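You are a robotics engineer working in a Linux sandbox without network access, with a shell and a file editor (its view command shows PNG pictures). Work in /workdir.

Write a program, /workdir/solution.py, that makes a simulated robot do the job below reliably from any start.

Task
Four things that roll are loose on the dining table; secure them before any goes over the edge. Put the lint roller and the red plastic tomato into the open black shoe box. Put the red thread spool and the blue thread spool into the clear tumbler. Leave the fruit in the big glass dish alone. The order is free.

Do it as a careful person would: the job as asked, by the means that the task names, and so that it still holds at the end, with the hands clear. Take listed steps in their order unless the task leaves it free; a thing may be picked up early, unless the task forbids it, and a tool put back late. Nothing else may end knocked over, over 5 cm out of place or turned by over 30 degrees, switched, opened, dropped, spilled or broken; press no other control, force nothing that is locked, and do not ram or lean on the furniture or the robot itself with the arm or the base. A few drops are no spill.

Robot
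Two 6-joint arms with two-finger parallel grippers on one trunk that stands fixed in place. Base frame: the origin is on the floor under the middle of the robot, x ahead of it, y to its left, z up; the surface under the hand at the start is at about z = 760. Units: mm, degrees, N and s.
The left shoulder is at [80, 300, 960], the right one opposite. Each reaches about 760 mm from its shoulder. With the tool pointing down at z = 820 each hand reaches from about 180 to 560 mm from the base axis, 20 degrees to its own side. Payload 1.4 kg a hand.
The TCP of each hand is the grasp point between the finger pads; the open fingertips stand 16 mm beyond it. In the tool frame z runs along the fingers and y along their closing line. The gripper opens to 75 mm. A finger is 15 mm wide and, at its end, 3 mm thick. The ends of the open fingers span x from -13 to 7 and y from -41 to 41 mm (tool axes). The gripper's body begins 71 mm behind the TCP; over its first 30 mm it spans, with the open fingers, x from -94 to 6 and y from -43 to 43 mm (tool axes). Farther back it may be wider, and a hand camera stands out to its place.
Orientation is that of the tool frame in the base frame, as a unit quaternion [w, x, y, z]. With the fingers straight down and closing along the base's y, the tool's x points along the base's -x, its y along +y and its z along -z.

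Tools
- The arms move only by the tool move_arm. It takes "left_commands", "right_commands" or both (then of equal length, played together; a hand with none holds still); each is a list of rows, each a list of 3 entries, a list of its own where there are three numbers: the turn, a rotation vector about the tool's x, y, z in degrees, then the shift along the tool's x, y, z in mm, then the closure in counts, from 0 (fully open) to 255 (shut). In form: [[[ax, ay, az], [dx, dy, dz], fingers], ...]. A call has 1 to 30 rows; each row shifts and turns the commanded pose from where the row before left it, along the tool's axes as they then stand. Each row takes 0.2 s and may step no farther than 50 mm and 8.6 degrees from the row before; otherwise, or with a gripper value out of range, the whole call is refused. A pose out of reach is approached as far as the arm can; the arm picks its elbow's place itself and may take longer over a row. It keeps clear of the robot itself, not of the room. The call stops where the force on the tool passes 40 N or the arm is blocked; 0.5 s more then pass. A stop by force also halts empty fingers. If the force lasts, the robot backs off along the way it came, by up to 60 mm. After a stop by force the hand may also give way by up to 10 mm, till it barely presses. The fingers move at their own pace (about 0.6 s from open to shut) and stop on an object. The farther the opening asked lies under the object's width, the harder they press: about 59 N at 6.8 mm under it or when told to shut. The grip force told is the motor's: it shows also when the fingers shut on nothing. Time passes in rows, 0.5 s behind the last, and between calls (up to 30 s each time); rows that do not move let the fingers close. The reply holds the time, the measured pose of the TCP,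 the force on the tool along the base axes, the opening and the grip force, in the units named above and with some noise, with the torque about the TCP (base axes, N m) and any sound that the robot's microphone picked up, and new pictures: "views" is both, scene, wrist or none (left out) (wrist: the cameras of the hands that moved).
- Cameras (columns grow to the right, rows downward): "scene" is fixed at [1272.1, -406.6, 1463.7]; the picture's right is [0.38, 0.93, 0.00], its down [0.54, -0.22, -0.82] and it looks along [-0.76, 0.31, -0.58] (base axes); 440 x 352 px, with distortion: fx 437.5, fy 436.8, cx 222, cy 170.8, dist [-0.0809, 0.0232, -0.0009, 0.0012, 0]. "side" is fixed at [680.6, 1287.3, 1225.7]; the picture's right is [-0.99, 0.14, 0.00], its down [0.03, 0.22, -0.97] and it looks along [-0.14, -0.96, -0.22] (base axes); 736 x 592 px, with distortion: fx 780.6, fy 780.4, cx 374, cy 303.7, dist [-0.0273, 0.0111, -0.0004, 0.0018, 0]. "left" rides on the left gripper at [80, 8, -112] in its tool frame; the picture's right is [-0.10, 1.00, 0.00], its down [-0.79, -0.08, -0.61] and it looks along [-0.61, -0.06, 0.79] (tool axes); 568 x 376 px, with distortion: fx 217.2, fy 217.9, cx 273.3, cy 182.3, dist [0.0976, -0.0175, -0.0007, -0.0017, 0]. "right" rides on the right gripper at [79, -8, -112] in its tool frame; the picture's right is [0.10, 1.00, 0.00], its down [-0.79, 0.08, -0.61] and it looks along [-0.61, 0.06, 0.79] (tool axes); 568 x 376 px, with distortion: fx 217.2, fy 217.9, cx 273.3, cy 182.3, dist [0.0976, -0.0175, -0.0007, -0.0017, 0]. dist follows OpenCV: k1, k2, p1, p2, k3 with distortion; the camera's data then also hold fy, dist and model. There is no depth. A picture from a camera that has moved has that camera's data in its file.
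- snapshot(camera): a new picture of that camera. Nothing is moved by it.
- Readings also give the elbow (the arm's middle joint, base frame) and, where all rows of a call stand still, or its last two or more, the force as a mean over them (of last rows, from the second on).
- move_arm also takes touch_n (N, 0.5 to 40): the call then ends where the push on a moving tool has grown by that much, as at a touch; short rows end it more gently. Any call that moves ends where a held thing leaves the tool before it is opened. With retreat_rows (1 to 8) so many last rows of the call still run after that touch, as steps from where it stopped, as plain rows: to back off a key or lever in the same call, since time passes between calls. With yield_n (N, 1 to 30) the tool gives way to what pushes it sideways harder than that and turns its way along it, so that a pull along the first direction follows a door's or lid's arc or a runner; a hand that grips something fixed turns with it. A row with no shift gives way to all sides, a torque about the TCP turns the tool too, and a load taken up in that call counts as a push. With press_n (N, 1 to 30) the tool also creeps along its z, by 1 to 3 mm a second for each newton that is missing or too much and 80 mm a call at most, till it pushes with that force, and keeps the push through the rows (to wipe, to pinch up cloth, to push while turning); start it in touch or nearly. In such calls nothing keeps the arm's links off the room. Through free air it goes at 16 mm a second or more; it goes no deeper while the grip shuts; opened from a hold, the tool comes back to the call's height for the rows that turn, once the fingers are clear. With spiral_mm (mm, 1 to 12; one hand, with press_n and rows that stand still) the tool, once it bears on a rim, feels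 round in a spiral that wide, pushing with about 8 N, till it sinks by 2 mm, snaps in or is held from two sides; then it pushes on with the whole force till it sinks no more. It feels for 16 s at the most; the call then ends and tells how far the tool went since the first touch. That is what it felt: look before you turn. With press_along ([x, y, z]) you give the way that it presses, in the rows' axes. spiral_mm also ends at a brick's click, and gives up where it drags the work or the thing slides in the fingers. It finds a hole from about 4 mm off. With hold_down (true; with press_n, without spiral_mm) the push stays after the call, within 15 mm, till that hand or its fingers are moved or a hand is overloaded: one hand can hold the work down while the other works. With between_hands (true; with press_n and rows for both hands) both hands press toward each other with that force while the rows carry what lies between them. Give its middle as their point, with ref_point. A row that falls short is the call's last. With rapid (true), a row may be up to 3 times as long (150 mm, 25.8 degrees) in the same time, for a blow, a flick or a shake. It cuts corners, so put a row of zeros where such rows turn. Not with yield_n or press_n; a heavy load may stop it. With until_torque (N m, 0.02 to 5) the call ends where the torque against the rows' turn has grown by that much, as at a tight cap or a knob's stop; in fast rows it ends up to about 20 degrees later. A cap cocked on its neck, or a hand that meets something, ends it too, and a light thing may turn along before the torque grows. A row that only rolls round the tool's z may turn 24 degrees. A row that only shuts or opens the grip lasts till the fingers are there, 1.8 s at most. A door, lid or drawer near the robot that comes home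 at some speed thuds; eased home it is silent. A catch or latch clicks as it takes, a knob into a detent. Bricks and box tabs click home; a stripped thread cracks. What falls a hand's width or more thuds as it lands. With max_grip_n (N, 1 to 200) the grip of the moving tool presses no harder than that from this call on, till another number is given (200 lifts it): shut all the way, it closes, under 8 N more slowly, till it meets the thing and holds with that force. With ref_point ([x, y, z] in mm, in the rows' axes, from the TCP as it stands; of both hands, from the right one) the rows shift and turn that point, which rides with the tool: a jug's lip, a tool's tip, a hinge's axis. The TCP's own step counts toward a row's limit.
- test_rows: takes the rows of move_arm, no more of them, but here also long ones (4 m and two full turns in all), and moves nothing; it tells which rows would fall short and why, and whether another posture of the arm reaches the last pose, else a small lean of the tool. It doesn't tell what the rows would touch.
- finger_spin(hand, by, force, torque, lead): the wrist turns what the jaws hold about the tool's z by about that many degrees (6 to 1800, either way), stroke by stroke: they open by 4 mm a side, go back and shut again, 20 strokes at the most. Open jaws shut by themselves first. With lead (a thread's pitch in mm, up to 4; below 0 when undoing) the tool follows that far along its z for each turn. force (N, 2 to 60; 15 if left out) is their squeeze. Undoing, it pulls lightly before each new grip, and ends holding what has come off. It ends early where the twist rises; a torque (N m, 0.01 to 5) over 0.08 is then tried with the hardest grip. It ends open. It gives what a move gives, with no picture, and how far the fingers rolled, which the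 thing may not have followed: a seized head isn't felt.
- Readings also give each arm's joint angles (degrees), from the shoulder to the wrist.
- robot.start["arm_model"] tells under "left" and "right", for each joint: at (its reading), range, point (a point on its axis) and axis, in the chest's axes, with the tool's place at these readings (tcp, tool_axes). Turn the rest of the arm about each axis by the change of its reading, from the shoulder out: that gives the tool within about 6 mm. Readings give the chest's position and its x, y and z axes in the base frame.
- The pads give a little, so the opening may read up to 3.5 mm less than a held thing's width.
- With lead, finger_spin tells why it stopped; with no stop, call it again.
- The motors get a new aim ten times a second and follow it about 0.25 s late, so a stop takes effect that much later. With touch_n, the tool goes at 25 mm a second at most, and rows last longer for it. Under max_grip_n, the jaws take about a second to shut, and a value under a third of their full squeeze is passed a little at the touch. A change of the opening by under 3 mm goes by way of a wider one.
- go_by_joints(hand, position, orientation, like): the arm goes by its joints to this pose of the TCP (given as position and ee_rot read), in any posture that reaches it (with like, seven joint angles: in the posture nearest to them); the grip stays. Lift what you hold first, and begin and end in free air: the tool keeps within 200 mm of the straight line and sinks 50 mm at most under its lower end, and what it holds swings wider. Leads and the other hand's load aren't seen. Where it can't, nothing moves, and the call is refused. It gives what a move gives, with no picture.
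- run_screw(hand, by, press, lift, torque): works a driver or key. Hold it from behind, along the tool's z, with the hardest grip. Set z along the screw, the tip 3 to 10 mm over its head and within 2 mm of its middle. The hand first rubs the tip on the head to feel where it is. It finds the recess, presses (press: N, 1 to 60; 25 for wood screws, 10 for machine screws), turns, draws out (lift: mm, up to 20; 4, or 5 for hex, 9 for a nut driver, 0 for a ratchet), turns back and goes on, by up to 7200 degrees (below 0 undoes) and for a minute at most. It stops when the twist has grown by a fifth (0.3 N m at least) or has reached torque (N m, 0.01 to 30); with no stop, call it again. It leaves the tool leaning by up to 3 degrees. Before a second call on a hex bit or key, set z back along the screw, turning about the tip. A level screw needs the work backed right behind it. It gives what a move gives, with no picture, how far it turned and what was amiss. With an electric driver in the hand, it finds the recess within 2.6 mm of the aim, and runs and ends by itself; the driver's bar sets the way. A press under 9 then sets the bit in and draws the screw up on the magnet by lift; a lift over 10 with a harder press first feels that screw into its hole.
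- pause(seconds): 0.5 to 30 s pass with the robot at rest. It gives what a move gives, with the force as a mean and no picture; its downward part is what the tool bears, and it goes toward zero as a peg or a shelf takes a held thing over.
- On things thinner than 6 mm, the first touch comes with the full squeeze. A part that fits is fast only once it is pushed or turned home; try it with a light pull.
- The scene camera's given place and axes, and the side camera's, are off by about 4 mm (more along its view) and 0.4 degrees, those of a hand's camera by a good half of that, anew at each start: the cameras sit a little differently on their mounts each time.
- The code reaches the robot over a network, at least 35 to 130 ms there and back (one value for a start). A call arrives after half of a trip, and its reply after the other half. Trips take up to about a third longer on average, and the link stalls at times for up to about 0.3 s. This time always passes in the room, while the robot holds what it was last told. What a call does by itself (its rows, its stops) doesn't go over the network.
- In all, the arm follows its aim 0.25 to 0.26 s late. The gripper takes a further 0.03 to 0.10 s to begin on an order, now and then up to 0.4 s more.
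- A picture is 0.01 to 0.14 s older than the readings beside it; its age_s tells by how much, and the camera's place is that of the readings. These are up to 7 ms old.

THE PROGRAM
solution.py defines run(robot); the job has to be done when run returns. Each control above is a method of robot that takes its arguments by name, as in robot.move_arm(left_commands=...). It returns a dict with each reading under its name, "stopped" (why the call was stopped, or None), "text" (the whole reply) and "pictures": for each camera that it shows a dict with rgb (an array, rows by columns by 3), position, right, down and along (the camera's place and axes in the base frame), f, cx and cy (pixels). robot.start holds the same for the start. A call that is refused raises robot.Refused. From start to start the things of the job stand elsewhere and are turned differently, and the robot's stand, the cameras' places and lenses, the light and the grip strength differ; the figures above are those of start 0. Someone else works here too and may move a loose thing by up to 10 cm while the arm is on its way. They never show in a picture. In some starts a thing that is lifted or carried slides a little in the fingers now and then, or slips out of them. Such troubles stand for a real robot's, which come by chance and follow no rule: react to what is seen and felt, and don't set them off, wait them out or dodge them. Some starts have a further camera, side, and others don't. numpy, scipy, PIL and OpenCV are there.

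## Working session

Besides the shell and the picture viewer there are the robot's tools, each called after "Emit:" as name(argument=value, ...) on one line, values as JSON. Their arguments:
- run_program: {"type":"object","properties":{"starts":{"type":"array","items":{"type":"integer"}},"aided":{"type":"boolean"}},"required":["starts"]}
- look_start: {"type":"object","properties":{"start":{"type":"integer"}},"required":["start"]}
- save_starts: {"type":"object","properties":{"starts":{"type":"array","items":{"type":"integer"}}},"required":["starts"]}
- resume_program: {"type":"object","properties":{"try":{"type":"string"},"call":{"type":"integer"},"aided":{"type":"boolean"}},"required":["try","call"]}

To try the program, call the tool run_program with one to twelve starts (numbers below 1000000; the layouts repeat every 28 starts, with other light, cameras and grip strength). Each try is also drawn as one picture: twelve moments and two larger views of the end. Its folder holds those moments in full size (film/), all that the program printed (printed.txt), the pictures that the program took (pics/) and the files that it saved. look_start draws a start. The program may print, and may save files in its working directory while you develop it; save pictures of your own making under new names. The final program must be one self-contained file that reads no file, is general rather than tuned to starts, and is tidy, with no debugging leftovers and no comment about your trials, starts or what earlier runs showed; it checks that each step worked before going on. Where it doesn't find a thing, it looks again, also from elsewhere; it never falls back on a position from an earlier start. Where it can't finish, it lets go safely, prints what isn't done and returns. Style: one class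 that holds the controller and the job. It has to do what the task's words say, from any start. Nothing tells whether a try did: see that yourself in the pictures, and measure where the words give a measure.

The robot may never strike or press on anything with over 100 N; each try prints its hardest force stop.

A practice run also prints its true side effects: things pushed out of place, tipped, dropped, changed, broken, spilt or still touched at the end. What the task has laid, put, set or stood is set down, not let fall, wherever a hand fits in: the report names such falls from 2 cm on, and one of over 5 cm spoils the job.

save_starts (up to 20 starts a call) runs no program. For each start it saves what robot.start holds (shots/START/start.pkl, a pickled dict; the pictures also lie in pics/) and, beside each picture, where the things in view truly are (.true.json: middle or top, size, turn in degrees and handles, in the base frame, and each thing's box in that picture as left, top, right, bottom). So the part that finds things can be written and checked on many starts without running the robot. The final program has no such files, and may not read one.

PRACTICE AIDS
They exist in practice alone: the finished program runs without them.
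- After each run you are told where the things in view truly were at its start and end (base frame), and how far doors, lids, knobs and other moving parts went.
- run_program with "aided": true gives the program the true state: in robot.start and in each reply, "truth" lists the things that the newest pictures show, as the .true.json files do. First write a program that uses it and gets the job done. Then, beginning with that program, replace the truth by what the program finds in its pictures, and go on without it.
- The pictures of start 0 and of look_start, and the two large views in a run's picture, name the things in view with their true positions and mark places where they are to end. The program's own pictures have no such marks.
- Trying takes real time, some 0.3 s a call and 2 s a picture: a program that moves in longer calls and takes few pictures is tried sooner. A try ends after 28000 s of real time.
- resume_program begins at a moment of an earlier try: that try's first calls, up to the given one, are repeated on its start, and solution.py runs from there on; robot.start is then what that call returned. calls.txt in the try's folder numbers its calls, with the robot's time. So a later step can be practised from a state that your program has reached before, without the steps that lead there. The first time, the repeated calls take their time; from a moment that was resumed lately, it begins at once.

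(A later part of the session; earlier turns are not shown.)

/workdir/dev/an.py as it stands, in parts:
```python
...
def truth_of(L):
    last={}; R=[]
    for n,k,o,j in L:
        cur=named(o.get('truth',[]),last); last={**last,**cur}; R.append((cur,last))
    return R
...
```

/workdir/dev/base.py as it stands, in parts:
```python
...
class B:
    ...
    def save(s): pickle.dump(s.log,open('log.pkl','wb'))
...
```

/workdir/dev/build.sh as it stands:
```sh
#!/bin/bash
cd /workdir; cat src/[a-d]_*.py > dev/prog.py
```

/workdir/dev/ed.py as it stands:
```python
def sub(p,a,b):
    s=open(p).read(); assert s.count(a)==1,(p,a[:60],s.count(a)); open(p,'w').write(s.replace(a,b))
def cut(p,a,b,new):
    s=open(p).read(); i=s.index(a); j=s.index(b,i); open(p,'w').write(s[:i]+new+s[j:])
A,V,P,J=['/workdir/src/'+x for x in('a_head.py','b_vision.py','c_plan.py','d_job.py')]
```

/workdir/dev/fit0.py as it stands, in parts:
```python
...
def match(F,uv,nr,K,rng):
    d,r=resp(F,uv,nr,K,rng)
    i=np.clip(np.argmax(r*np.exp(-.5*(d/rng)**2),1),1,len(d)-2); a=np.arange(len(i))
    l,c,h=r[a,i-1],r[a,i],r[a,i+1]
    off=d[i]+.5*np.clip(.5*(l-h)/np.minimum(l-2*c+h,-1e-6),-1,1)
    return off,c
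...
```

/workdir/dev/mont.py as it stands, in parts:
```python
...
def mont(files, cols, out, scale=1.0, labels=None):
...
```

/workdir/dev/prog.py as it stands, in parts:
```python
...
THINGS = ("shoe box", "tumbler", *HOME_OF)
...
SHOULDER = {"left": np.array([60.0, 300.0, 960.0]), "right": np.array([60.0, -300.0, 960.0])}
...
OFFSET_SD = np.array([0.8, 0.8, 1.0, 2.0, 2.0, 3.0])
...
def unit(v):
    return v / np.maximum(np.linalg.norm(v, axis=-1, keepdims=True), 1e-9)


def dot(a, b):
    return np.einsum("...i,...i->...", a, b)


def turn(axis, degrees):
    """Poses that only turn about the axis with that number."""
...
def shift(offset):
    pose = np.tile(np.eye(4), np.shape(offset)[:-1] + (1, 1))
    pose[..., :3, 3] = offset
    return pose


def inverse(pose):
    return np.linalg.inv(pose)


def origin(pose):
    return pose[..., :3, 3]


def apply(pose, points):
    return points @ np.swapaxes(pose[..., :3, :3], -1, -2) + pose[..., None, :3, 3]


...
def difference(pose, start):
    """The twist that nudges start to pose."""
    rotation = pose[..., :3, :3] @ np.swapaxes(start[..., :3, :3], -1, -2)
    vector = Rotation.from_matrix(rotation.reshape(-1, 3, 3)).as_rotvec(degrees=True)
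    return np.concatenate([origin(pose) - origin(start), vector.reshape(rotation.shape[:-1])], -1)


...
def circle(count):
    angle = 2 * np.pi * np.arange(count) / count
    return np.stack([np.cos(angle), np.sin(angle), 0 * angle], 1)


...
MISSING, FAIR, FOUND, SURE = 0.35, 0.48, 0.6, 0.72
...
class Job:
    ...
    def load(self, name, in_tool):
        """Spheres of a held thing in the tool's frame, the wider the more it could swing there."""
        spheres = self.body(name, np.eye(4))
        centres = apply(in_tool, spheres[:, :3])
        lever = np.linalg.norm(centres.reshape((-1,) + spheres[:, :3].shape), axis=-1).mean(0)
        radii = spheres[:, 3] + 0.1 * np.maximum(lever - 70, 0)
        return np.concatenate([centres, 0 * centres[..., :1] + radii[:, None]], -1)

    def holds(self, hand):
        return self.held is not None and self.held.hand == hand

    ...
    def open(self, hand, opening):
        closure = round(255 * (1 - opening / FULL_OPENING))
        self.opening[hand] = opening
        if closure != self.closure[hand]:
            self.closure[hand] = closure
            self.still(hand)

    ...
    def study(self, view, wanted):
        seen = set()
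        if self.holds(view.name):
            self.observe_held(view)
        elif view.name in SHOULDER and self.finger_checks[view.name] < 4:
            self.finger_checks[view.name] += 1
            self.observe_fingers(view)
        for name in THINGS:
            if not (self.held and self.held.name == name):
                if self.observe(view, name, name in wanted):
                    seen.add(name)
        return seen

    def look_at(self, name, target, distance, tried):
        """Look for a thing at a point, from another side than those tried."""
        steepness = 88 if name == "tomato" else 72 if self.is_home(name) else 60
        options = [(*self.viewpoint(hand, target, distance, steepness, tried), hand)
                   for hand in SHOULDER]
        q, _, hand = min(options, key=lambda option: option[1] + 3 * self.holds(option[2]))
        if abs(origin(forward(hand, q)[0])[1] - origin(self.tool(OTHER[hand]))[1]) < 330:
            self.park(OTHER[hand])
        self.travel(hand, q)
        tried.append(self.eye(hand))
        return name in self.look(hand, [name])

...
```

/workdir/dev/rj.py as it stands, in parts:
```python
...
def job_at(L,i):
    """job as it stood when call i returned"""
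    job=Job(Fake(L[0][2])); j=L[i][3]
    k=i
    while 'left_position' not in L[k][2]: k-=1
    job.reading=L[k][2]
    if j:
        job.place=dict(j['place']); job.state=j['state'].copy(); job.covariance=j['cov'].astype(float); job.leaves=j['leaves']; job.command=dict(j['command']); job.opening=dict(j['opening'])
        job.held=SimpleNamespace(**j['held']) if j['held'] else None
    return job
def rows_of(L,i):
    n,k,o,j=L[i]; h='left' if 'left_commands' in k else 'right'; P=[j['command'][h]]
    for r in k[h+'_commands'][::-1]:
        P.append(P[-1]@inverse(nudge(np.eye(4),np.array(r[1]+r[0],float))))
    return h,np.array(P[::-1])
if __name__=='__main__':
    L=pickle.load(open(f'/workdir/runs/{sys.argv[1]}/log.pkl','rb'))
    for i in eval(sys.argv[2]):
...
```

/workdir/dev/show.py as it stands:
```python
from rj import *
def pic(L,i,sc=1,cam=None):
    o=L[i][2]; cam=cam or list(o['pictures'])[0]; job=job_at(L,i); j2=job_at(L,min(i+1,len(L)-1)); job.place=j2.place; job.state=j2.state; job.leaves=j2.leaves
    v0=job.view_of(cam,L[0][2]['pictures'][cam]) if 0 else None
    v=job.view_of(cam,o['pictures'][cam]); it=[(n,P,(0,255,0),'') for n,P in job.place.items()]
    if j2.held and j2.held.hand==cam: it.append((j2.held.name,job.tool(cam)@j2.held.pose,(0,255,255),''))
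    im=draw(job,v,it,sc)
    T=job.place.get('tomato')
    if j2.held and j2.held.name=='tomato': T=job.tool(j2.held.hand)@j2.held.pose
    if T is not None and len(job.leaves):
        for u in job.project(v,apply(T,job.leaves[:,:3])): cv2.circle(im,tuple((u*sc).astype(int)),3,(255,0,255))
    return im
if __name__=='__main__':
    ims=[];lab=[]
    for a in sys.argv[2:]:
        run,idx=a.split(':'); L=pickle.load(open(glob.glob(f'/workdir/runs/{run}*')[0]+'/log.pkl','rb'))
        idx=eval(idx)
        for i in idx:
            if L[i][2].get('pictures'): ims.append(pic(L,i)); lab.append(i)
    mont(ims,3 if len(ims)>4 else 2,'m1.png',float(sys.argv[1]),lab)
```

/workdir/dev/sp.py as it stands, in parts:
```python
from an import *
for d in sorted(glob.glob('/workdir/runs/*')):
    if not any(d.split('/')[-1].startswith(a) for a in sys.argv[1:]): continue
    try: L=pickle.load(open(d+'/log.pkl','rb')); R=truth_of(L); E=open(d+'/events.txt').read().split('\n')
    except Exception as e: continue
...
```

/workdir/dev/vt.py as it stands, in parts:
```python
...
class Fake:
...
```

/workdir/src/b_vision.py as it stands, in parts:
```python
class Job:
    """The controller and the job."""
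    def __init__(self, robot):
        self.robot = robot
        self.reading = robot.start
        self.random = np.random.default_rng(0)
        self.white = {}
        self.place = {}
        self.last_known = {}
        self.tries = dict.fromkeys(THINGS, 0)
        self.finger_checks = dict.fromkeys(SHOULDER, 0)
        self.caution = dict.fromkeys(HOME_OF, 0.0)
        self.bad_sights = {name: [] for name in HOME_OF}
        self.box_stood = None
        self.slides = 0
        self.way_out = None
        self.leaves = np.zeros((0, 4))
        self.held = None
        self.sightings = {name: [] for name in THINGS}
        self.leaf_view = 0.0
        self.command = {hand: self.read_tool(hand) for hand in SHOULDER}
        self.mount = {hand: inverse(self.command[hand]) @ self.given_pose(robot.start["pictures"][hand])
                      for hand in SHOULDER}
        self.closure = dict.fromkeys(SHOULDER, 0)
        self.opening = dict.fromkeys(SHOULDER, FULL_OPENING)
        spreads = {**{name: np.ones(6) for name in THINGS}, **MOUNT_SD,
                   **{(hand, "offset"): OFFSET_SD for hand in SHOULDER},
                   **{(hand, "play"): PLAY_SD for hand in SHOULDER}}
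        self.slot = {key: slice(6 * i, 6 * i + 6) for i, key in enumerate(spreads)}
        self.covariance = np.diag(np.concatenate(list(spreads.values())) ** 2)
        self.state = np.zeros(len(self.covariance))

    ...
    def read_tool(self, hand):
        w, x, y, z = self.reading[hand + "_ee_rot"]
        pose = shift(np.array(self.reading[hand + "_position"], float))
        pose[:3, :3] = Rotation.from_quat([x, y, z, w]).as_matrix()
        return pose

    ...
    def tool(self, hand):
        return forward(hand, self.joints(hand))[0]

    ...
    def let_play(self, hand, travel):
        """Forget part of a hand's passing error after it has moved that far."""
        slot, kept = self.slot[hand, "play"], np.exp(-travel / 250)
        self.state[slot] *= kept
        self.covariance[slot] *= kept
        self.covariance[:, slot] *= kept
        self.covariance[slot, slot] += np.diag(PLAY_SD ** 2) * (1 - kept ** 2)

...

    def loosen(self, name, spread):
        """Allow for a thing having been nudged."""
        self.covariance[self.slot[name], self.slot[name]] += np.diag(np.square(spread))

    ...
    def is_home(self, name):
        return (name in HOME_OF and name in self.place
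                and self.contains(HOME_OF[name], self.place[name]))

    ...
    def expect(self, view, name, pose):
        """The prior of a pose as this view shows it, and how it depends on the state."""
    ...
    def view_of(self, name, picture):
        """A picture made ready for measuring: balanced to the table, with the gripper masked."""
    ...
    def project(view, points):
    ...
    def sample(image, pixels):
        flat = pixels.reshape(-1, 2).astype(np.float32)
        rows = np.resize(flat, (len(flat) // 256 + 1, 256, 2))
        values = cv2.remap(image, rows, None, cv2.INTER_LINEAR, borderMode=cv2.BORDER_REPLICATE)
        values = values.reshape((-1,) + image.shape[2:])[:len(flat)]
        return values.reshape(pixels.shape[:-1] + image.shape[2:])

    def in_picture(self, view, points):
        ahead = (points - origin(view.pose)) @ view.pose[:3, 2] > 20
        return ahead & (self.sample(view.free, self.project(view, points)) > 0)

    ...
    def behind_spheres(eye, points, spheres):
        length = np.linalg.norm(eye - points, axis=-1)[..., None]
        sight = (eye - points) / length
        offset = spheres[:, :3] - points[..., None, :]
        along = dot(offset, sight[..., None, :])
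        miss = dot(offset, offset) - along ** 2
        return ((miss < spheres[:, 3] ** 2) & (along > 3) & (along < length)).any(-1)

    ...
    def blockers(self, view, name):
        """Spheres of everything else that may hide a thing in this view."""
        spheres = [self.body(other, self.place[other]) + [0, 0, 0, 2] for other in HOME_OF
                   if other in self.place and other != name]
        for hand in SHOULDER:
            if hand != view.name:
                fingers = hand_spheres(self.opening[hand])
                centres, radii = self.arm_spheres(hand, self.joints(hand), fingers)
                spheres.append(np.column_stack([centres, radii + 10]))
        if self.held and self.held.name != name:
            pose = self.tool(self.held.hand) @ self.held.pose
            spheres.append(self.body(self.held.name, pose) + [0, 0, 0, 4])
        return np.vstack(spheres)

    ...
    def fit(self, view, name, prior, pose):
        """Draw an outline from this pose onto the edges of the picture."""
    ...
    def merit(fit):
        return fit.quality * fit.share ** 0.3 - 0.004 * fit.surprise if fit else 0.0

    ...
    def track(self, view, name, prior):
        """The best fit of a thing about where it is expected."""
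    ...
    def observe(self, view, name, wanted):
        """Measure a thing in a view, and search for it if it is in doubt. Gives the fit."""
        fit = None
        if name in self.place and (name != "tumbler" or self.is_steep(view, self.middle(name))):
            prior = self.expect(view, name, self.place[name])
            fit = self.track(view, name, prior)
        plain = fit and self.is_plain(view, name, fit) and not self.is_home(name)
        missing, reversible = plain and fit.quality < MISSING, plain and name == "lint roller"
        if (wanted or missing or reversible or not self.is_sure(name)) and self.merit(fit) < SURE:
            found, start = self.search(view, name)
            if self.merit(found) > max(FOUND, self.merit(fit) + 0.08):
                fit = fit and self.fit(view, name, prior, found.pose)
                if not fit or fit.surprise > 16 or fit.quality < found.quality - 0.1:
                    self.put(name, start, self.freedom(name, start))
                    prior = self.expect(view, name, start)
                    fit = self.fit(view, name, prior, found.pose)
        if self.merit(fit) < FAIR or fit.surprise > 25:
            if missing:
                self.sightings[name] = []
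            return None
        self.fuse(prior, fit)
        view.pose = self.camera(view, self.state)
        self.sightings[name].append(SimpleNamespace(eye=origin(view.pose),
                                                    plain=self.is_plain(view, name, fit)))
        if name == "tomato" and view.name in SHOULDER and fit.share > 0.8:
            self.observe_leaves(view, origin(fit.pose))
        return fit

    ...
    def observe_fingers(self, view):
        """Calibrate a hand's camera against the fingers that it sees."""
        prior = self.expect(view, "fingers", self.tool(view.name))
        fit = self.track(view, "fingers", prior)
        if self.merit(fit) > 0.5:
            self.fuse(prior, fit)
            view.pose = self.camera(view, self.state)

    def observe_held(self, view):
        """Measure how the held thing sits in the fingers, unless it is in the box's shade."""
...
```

View /workdir/dev/m1.png

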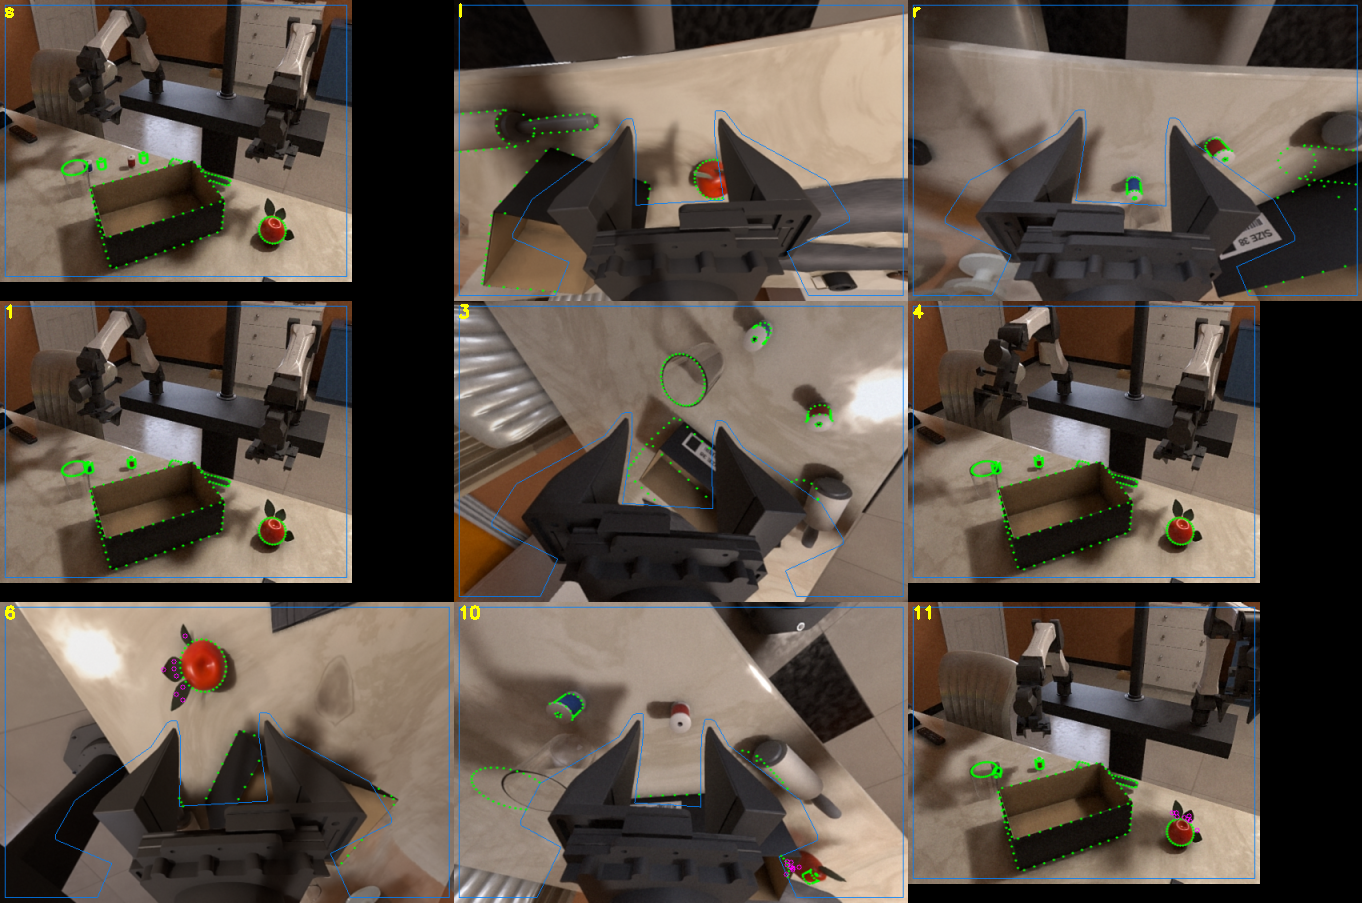

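```bash
cd /workdir/dev; cat > rp.py <<'E'
from rj import *
import time
def replay(d,verbose=False):
    L=pickle.load(open(d+'/log.pkl','rb')); R=truth_of(L); E=open(d+'/events.txt').read().split('\n')
    if len(R[0][1])<5: return None
    W={}
    for e in E:
        m=re.match(r'\[(\d+)\] observe (\w+) (.*) w1',e)
        if m: W.setdefault(int(m[1]),[]).append(m[3])
    job=Job(Fake(L[0][2])); errs=[]
    for c in('scene','left','right'): job.study(job.view_of(c,L[0][2]['pictures'][c]),())
    def err(i):
        o={}
        for n,P in job.place.items():
            if n in R[i][1]:
                e=np.linalg.norm(origin(P)[:2]-np.array(R[i][1][n]['centre'][:2])); o[n]=abs(e-23) if n=='tomato' else e
        return o
    errs.append(err(0))
    for i,(n,k,o,j) in enumerate(L):
        if i==0: continue
        if any(r[2]==255 for h in SHOULDER for r in k.get(h+'_commands',[])): break
        if any(np.linalg.norm(np.subtract(R[i][1][m]['centre'],R[0][1][m]['centre']))>8 for m in R[0][1]): break
        if 'left_position' in o:
            for h in SHOULDER:
                a=job.read_tool(h); old=job.reading; job.reading=o; b=job.read_tool(h); job.reading=old
                job.let_play(h,np.linalg.norm(difference(a,b)*[1,1,1,2,2,2]))
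            job.reading=o
        job.opening=dict(j['opening'])
        for c,p in o.get('pictures',{}).items():
            job.study(job.view_of(c,p),W.get(i,())); errs.append(err(i))
            if verbose: print(i,c,{n[:4]:round(e) for n,e in errs[-1].items()})
    return errs
if __name__=='__main__':
    from multiprocessing import Pool
    ds=[d for d in sorted(glob.glob('/workdir/runs/*')) if any(d.split('/')[-1].startswith(a) for a in sys.argv[1:])]
    out=[];fin=[]
    for d,errs in zip(ds,Pool(2).map(replay,ds,1)):
        if not errs: continue
        bad=sum(e>15 for x in errs for e in x.values()); fin.append(np.mean(list(errs[-1].values())))
        first={n[:4]:round(e) for n,e in errs[0].items() if e>15}; last={n[:4]:round(e) for n,e in errs[-1].items() if e>12}
        if bad>2 or last or first: print(d.split('/')[-1],'bad',bad,'first',first,'last',last)
    print(len(fin),'mean final',np.mean(fin).round(2),'max',np.max(fin).round(1))
E
time OMP_NUM_THREADS=1 python3 rp.py 007 009 010 011
```

```text
007_start7 bad 17 first {} last {'shoe': 16, 'lint': 14, 'red ': 16, 'blue': 22, 'tumb': 19}
010_start14 bad 7 first {'blue': 17} last {}
010_start15 bad 7 first {'lint': 100} last {}
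011_start24 bad 23 first {'red ': 41, 'blue': 38} last {'tumb': 15, 'red ': 18, 'blue': 15, 'lint': 26}
011_start40 bad 1 first {} last {'red ': 40}
28 mean final 5.34 max 14.5
real	2m36.583s
user	4m57.964s
sys	0m7.803s
```

```bash
cd /workdir/dev; python3 - <<'E'
from ed import *
cut(J,'''        seen = set()
        if self.holds(view.name):''','''    def look_at(''','''        """Measure all things in a view, the clearest first; gives the names seen."""
        if self.holds(view.name):
            self.observe_held(view)
        elif view.name in SHOULDER and self.finger_checks[view.name] < 4:
            self.finger_checks[view.name] += 1
            self.observe_fingers(view)
        merits = {name: 0.0 for name in THINGS if not (self.held and self.held.name == name)}
        for name, pose in self.place.items():
            merits[name] = self.merit(self.track(view, name, self.expect(view, name, pose)))
        return {name for name in sorted(merits, key=merits.get, reverse=True)
                if self.observe(view, name, name in wanted)}

''')
sub(V,'''        if self.merit(fit) < FAIR or fit.surprise > 25:
''','''        vague = fit and np.trace(prior.covariance[:3, :3]) > 16 ** 2 and not self.is_home(name)
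        if self.merit(fit) < (FOUND if vague else FAIR) or fit.surprise > 25:
''')
E
./build.sh; time OMP_NUM_THREADS=1 python3 rp.py 007 009 010 011
```

```text
007_start7 bad 6 first {} last {'shoe': 13, 'red ': 14, 'blue': 19, 'tumb': 17}
010_start14 bad 7 first {'blue': 16} last {}
010_start15 bad 7 first {'lint': 100} last {}
011_start24 bad 6 first {} last {'tumb': 17, 'red ': 14, 'blue': 16}
28 mean final 4.94 max 12.5
real	3m1.806s
user	5m46.075s
sys	0m7.792s
```

```bash
cd /workdir/dev; python3 - <<'E'
from ed import *
sub(J,'''        for hand in SHOULDER:
            if self.closure[hand] == 255 and not self.holds(hand):''','''        for hand in SHOULDER:
            self.loosen((hand, "offset"), OFFSET_SD / 2)
            if self.closure[hand] == 255 and not self.holds(hand):''')
sub(V,'''    def loosen(self, name, spread):
        """Allow for a thing having been nudged."""
        self.covariance[self.slot[name], self.slot[name]] += np.diag(np.square(spread))''','''    def loosen(self, key, spread):
        """Trust an estimate less, as that of a thing that may have been nudged."""
        self.covariance[self.slot[key], self.slot[key]] += np.diag(np.square(spread))''')
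E
./build.sh; grep -E "^\[(8[3-9]|9[0-2])\] (observe .*tomato|pick|choose|follow|revise|plan)" ../runs/011_start21/events.txt | sed -e 's/observe //' | cut -c1-140; OMP_NUM_THREADS=1 python3 show.py 0.8 "011_start21:range(84,108)" "011_start27:range(92,108)"; python3 -c "
import json;print([t for t in json.load(open('/workdir/shots/21/pics/000_scene.true.json')) if 'tomato' in t['name']])" || ls /workdir/shots/21/pics
```

```text
[83] follow left [621.1 -21.4 936.1] miss [-0.  -1.2 -0.5] F[-0.6, 0.3, -2.1] w66.1 0.0s
[84] plan left tomato 9.1 [ 62. -21.  -4.  -2.  12.  15. -12.] [-33.  31. -13. -73.  31.  -6.  28.  20.  15.   6.] 3.6s
[84] plan right tomato 8.2 [ 38.  50.  10.   0. -19.   5.   9.] [-23.  17.  22. -42.  46.  -0.  32.  11.   6.  10.] 4.1s
[84] choose tomato right 8 [0. 0. 0.] 7.7s
[85] follow left [ 329.6  409.7 1032.9] miss [-0.6  0.6  0.6] F[3.6, 0.7, 2.8] w66.1 0.0s
[87] follow right [336.6 269.2 855.3] miss [-3.1  0.  -2. ] F[-3.1, -8.4, 1.5] w75.0 0.0s
[88] right tomato w1 q0.60 sh1.00 su3 ch[7.3 9.4 2.4] at[377.  305.7 790.1] 0.1s
[88] revise_grasp [ 38.  51.  10.   0. -19.   4.   9.] 0.7s
[89] follow right [340.7 275.7 807.1] miss [-1.6  0.7 -0.5] F[-3.1, -7.8, 0.9] w75.0 0.0s
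[90] right tomato w1 none 0.1s
[90] pick HITCH the tomato is not where it was
[91] follow right [339.9 271.4 854.8] miss [-0.4  0.1 -2.7] F[3.2, 6.4, -1.6] w75.0 0.0s
[92] scene tomato w1 q0.92 sh0.94 su5 ch[-12.4  -2.7  -8.7] at[375.5 303.7 790.2] 0.0s
000_left.json
000_left.png
000_left.true.json
000_right.json
000_right.png
000_right.true.json
000_scene.json
000_scene.png
000_scene.true.json
000_side.json
000_side.png
000_side.true.jsonTraceback (most recent call last):
  File "<string>", line 2, in <module>
    import json;print([t for t in json.load(open('/workdir/shots/21/pics/000_scene.true.json')) if 'tomato' in t['name']])
                                                                                                               ~^^^^^^^^
TypeError: string indices must be integers, not 'str'
```

View /workdir/dev/m1.png

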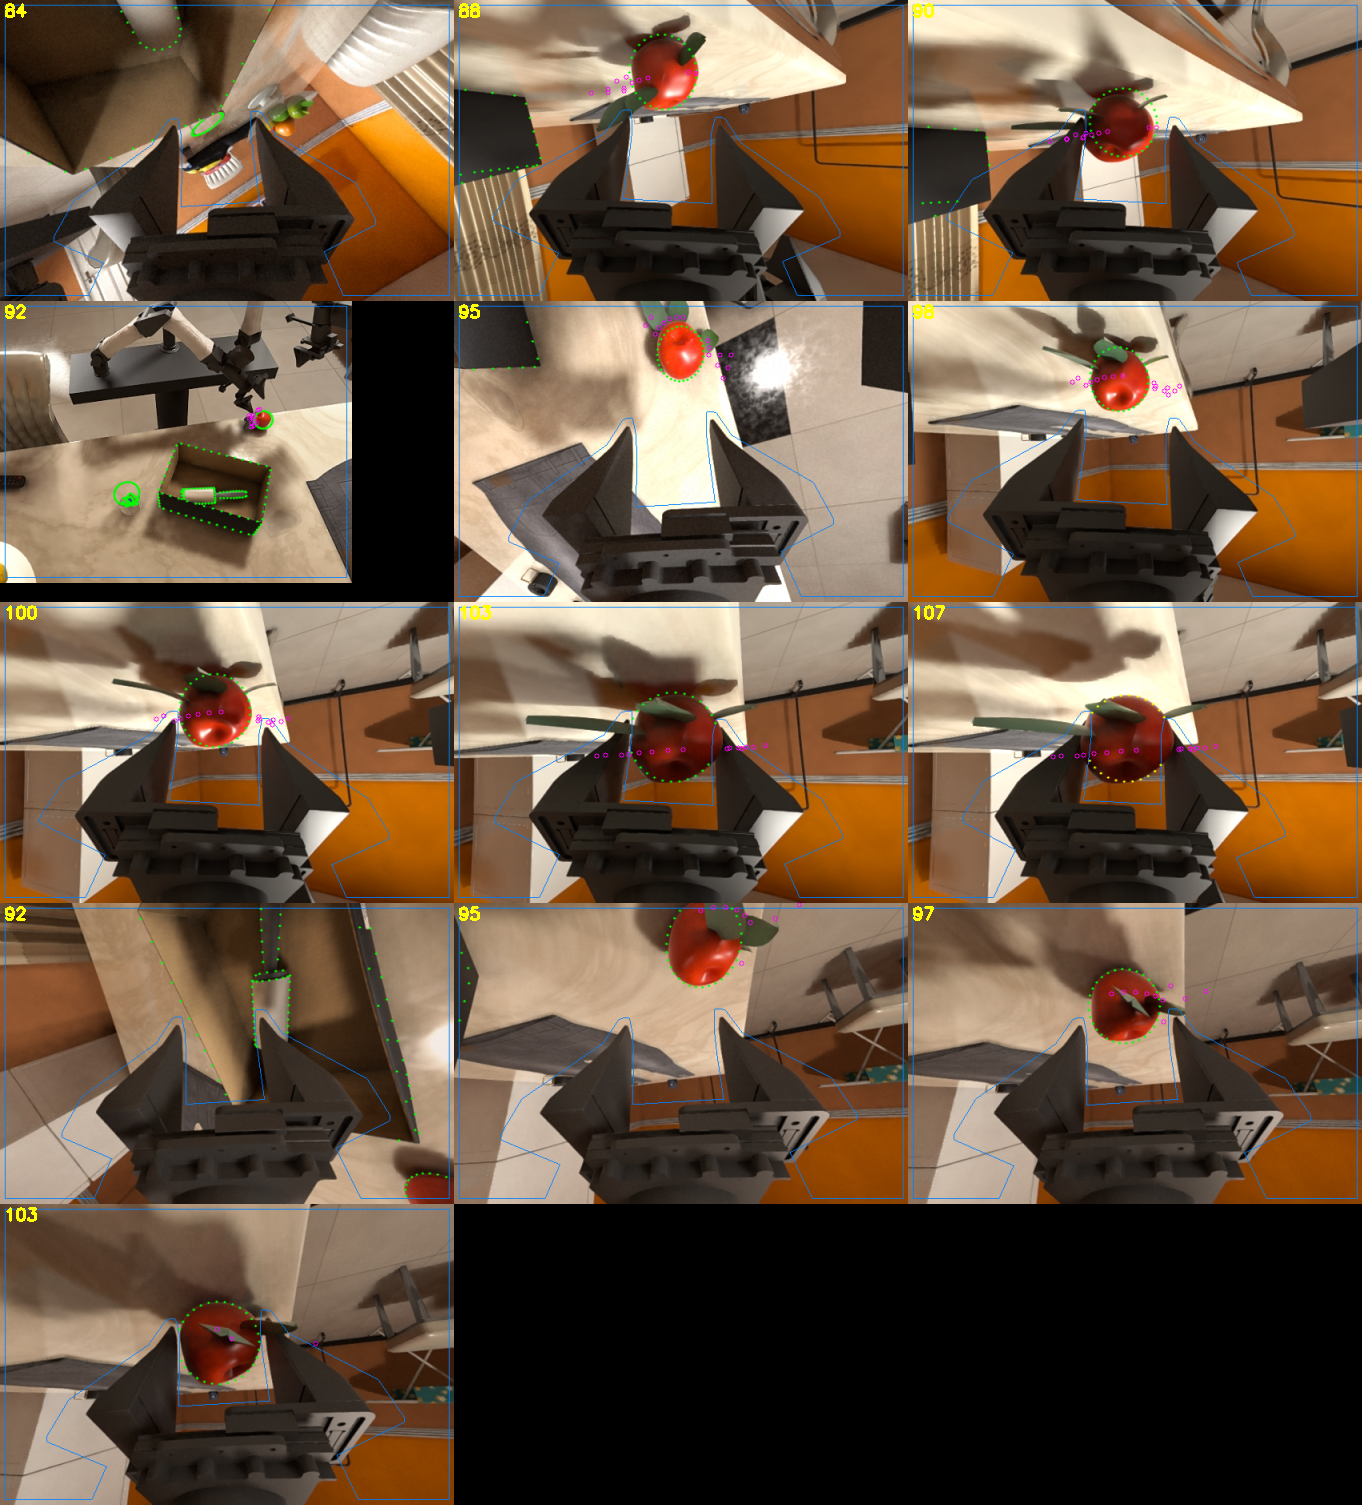

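```bash
cd /workdir/dev; cat > lf0.py <<'E'
from rj import *
def views(d):
    L=pickle.load(open(d+'/log.pkl','rb')); R=truth_of(L); out=[]
    if 'tomato' not in R[0][1]: return out
    t0=R[0][1]['tomato']; white=None
    j0=job_at(L,1)
    for c in('scene','left','right'): j0.view_of(c,L[0][2]['pictures'][c])
    for i,(n,k,o,j) in enumerate(L[:-1]):
        if i==0: continue
        for c,p in o.get('pictures',{}).items():
            if c=='scene': continue
            job=job_at(L,i); j2=job_at(L,i+1); job.place=j2.place; job.state=j2.state; job.white=j0.white
            held=bool(job.held and job.held.name=='tomato' and job.held.hand==c)
            if held: P=job.tool(c)@j2.held.pose if j2.held else None
            else: P=job.place.get('tomato')
            if P is None: continue
            v=job.view_of(c,p)
            if np.linalg.norm(origin(P)-origin(v.pose))>420 or not job.in_picture(v,origin(P)[None])[0]: continue
            t=R[i][1]['tomato']
            still=np.linalg.norm(np.subtract(t['centre'],t0['centre']))<1.5 and abs(t['yaw']-t0['yaw'])<2
            out.append(dict(run=d.split('/')[-1],i=i,cam=c,pic=p,pose=v.pose,free=v.free,white=j0.white[c],centre=origin(P),P=P,t=t,still=still,held=held,home=job.is_home('tomato')))
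    return out
if __name__=='__main__':
    V=[v for d in sorted(glob.glob('/workdir/runs/01[01]*'))+sorted(glob.glob('/workdir/runs/00[79]*')) for v in views(d)]
    pickle.dump(V,open('/tmp/leafviews.pkl','wb')); print(len(V),sum(v['still'] for v in V),sum(v['held'] for v in V)); print(V[0]['t'])
    off=np.array([turn(2,-v['t']['yaw'])[:3,:3]@(np.array(v['t']['centre'])-v['centre']) for v in V if v['still']]); print(np.median(off,0),off.std(0))
E
OMP_NUM_THREADS=1 python3 lf0.py
```

```text
280 110 98
{'name': 'plastic tomato', 'centre': [428.0, 383.0, 796.0], 'size': [87.0, 113.0, 74.0], 'yaw': -151.0, 'tilt': 4, 'foot_top_z': [754.0, 839.0]}
[ -9.4 -21.3   6.4] [5.  4.6 1.2]
```

```bash
cd /workdir/dev; cat > lf1.py <<'E'
from rj import *
V=pickle.load(open('/tmp/leafviews.pkl','rb'))
job=Job.__new__(Job)
def mk(v):
    w=SimpleNamespace(name=v['cam'],picture=v['pic'],pose=v['pose'],free=v['free'])
    rgb=cv2.GaussianBlur(v['pic']['rgb'].astype(np.float32),(0,0),0.6); r,g,b=np.moveaxis(rgb/v['white'],-1,0)
    w.light=(r+g+b)/3; w.red=r-g-0.8*np.maximum(g-b,0); w.blue=b-r; w.green=g-r; w.features=np.dstack([w.light,w.red,w.blue]); return w
def mask(w): return np.float32((w.green>0.12*w.light)&(w.blue<w.green+0.05))
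if __name__=='__main__':
    S=[v for v in V if v['still'] and v['run'][:3] in('010','011')]
    ims=[]
    for v in S[::5][:16]:
        w=mk(v); u=job.project(w,v['centre'][None])[0].astype(int); d=np.linalg.norm(v['centre']-origin(w.pose)); h=int(100*217/d)
        a=cv2.getRectSubPix(v['pic']['rgb'][...,::-1].copy(),(2*h,2*h),tuple(map(float,u))); m=cv2.getRectSubPix(np.clip(w.green/(w.light+0.05)*500+100,0,255).astype(np.uint8),(2*h,2*h),tuple(map(float,u)))
        ims.append(np.hstack([cv2.resize(a,(150,150)),cv2.cvtColor(cv2.resize(m,(150,150)),cv2.COLOR_GRAY2BGR)]))
    mont(ims,4,'m1.png',1,[v['run'][9:] for v in S[::5][:16]])
E
OMP_NUM_THREADS=1 python3 lf1.py
```

```text
(no output)
```

View /workdir/dev/m1.png

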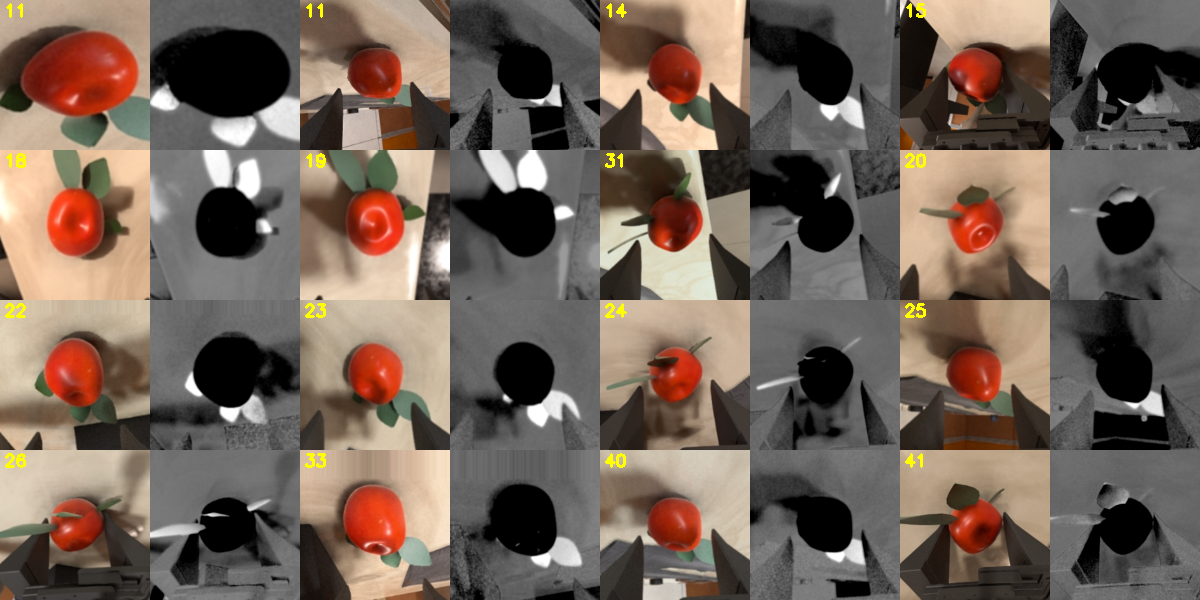

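```bash
cd /workdir/dev; cat > lf2.py <<'E'
from lf1 import *
S=[v for v in V if v['still'] and v['run'][:3] in('010','011','009') and np.linalg.norm(v['centre']-origin(v['pose']))>150]
g=np.mgrid[-96:97:3,-102:70:3,-36:52:3].reshape(3,-1).T.astype(float); g=g[np.linalg.norm(g,axis=1)>33]
num=np.zeros(len(g)); den=np.zeros(len(g))
for v in S:
    w=mk(v); m=cv2.dilate(np.float32(w.green/(w.light+0.05)>0.06),np.ones((3,3),np.uint8))
    P=shift(v['centre'])@turn(2,v['t']['yaw']); X=apply(P,g)
    vis=job.in_picture(w,X)&~job.behind_spheres(origin(w.pose),X,np.array([[*v['centre'],36]]))
    num+=job.sample(m,job.project(w,X))*vis; den+=vis
sc=num/np.maximum(den,8); print(len(S),sc.max())
np.save('/tmp/vox.npy',np.column_stack([g,sc]))
ims=[]
for a,b in((0,1),(0,2),(1,2)):
    im=np.zeros((400,400,3),np.uint8)
    for k in np.argsort(sc):
        if sc[k]>.3: cv2.circle(im,(int(200+2*g[k,a]),int(200-2*g[k,b])),3,(0,int(255*sc[k]),int(255*(sc[k]>.65))),-1)
    cv2.circle(im,(200,200),70,(255,255,255)); ims.append(im)
mont(ims,3,'m1.png',1,['xy','xz','yz'])
E
OMP_NUM_THREADS=1 python3 lf2.py
```

```text
73 1.0
```

View /workdir/dev/m1.png

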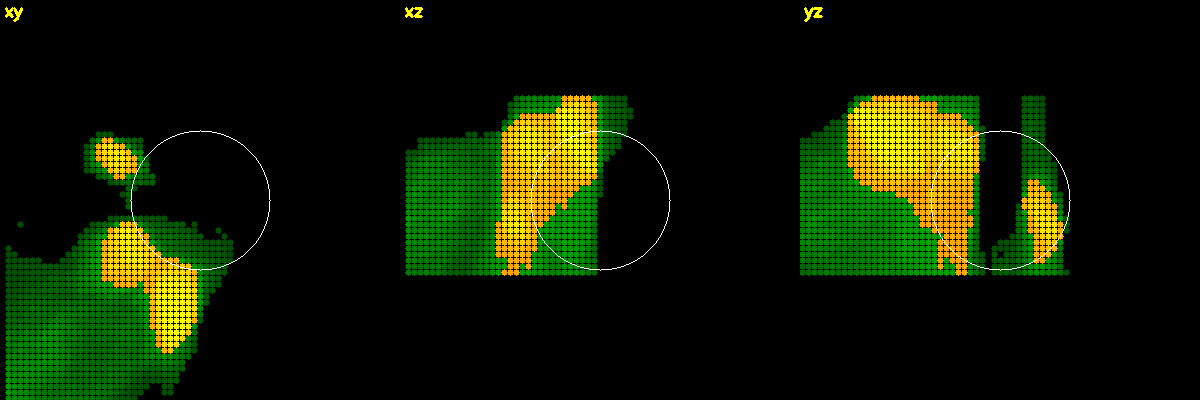

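```bash
cd /workdir/dev; cat > lf3.py <<'E'
from lf1 import *
from scipy.optimize import least_squares
S=[v for v in V if v['still'] and v['run'][:3] in('010','011','009','007') and np.linalg.norm(v['centre']-origin(v['pose']))>130]
O=[];D=[];M=[];I=[]
for k,v in enumerate(S):
    w=mk(v); m=np.clip((w.green/(w.light+0.05)-0.0)/0.12,0,1)*(w.blue<w.green+0.05)
    eye=origin(w.pose); s=unit(v['centre']-eye); a=unit(np.cross(s,[.3,.5,.1])); b=np.cross(s,a)
    uv=np.mgrid[-99:100:3.5,-99:100:3.5].reshape(2,-1).T; uv=uv[np.linalg.norm(uv,axis=1)<99]; X=v['centre']+uv[:,:1]*a+uv[:,1:]*b
    ok=job.in_picture(w,X); X=X[ok]; Pi=inverse(shift(v['centre'])@turn(2,v['t']['yaw']))
    e=apply(Pi,eye[None])[0]; O.append(np.tile(e,(len(X),1))); D.append(unit(apply(Pi,X)-e)); M.append(job.sample(np.float32(m),job.project(w,X))); I.append(np.full(len(X),k))
O,D,M,I=map(np.concatenate,(O,D,M,I))
tc=-dot(O,D); miss=dot(O,O)-tc**2; ts=np.where(miss<34**2,tc-np.sqrt(np.maximum(34**2-miss,0)),1e9)
def render(p):
    out=np.zeros(len(O))
    for c,a,b in p.reshape(3,3,3):
        n=np.cross(a,b); t=((c-O)@n)/(D@n+1e-9); X=O+t[:,None]*D-c; uv=X@np.linalg.pinv(np.stack([a,b]))
        r=np.linalg.norm(uv,axis=1); out=np.maximum(out,1/(1+np.exp(np.clip((r-1)/0.1,-30,30)))/(1+np.exp(np.clip((t-ts)/3,-30,30))))
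    return out
p=np.array([[[-13,-50,28],[0,-25,10],[11,0,3]],[[-36,-27,10],[-14,-14,5],[8,-8,3]],[[-42,21,-10],[-10,9,0],[4,4,8]]],float).ravel()
r=least_squares(lambda p:render(p)-M,p,diff_step=None,x_scale=5,max_nfev=40,loss='soft_l1',f_scale=.5)
print(len(S),len(O),r.cost,(M**2).sum()/2); print(r.x.reshape(3,9).round(1)); np.save('/tmp/leaf.npy',r.x)
ims=[]
for v in S[::5][:18]:
    w=mk(v); im=v['pic']['rgb'][...,::-1].copy(); P=shift(v['centre'])@turn(2,v['t']['yaw'])
    for c,a,b in r.x.reshape(3,3,3): cv2.polylines(im,[job.project(w,apply(P,c+circle(24)[:,:2]@np.stack([a,b]))).round().astype(np.int32)],True,(255,0,255))
    u=job.project(w,v['centre'][None])[0]; h=int(100*217/np.linalg.norm(v['centre']-origin(w.pose)))
    ims.append(cv2.resize(cv2.getRectSubPix(im,(2*h,2*h),tuple(map(float,u))),(190,190)))
mont(ims,6,'m1.png',1,[v['run'][9:] for v in S[::5][:18]])
E
time OMP_NUM_THREADS=2 python3 lf3.py
```

```text
110 222540 3042.4361682580948 7246.582
[[-12.9 -51.5  30.6   4.8 -18.9   3.1   9.4   7.5 -15.8]
 [-36.3 -26.7  21.6   3.1 -13.8   7.6  10.7  -0.7 -12.3]
 [-41.7  21.3  -8.5  -8.7  -2.2   8.8  -5.5   9.7  -8.9]]
real	0m42.533s
user	1m13.236s
sys	0m8.416s
```

View /workdir/dev/m1.png

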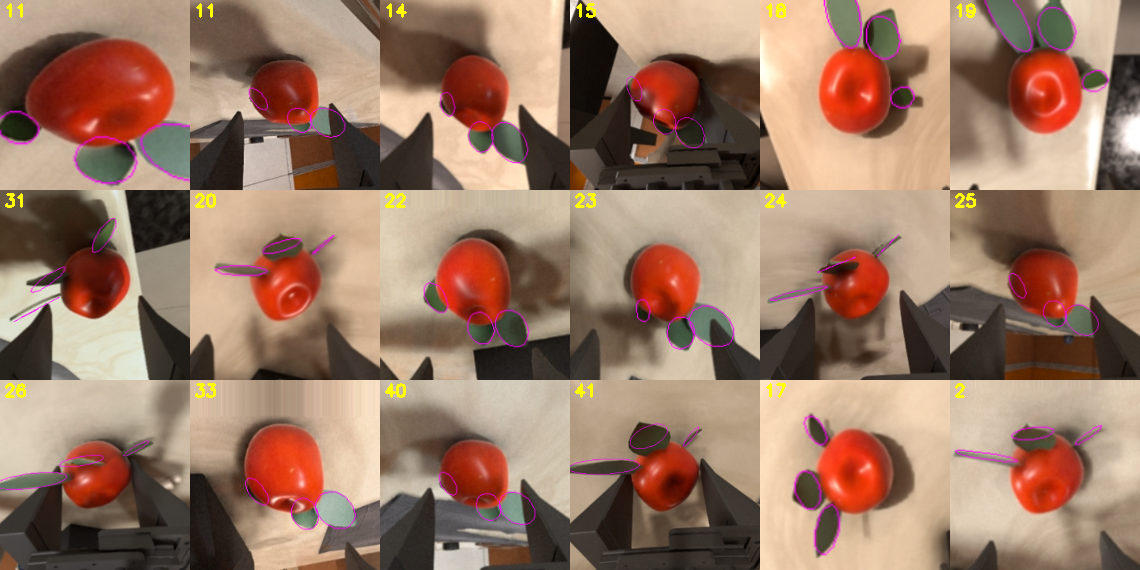

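```bash
cd /workdir/dev; python3 - <<'E'
import numpy as np
p=np.load('/tmp/leaf.npy').reshape(3,3,3)
for c,a,b in p:
    U,s,Vt=np.linalg.svd(np.stack([a,b]),full_matrices=False); ax=Vt*s[:,None]
    if ax[0]@c<0: ax[0]*=-1
    print(c.round(),ax.round(),s.round(1))
E
grep -n "leaves\|leaf\|LEAF\|rested" ../src/*.py | cut -c1-130
```

```text
[-13. -52.  31.] [[ -3. -19.  13.]
 [ 10.  -8.  -9.]] [23.2 15.7]
[-36. -27.  22.] [[ -6.  -9.  14.]
 [  9. -11.  -3.]] [17.7 14.5]
[-42.  21.  -9.] [[  0.   9. -12.]
 [-10.   3.   2.]] [15.5 11.1]
../src/a_head.py:23:TOMATO_RADIUS, LEAFY_OFFSET = 34.8, 23.0
../src/b_vision.py:18:        self.leaves = np.zeros((0, 4))
../src/b_vision.py:21:        self.leaf_view = 0.0
../src/b_vision.py:76:            self.leaf_view = 0.0
../src/b_vision.py:223:        spheres = np.vstack([BODIES[name], self.leaves]) if name == "tomato" else BODIES[name]
../src/b_vision.py:453:            self.observe_leaves(view, origin(fit.pose))
../src/b_vision.py:487:    def observe_leaves(self, view, centre):
../src/b_vision.py:488:        """Model the tomato's leaves as small spheres, from a view as steep as any before."""
../src/b_vision.py:490:        if steepness < self.leaf_view - 0.03:
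../src/b_vision.py:492:        self.leaf_view = max(self.leaf_view, steepness)
../src/b_vision.py:496:        leaf = self.sample(green, self.project(view, spots + centre)) > 0.4
../src/b_vision.py:497:        leaf &= self.in_picture(view, spots + centre)
../src/b_vision.py:498:        spots = spots[leaf] @ self.place["tomato"][:3, :3]
../src/b_vision.py:499:        self.leaves = np.column_stack([spots, np.full(len(spots), 6.0)])
../src/c_plan.py:199:                leaf = self.gap_to_spheres(pads, own[1:]).min((1, 2))
../src/c_plan.py:200:                costs[live] += 4 * np.clip(1 - leaf / 16, 0, 1.5)
../src/c_plan.py:220:    def release_cost(self, hand, name, in_tool, rested, releases, limits):
../src/c_plan.py:221:        """The cost of releases, for a thing held at in_tool that rested with this axis upward."""
../src/c_plan.py:238:                leafy_side = unit(self.leaves[:, :3].sum(0) * [1, 1, 0])
../src/c_plan.py:239:                fall += np.maximum(LEAFY_OFFSET * local[:, 2, :3] @ leafy_side, 0)
../src/c_plan.py:244:                costs += 5 * (1 - thing[:, 2, :3] @ rested)
../src/c_plan.py:407:            return change + self.release_cost(held.hand, held.name, held.pose, held.rested,
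../src/d_job.py:186:                self.leaf_view = 0.0
../src/d_job.py:204:                                    rested=pose[2, :3])
../src/d_job.py:359:        if "tomato" in names and self.leaf_view < 0.9:
```

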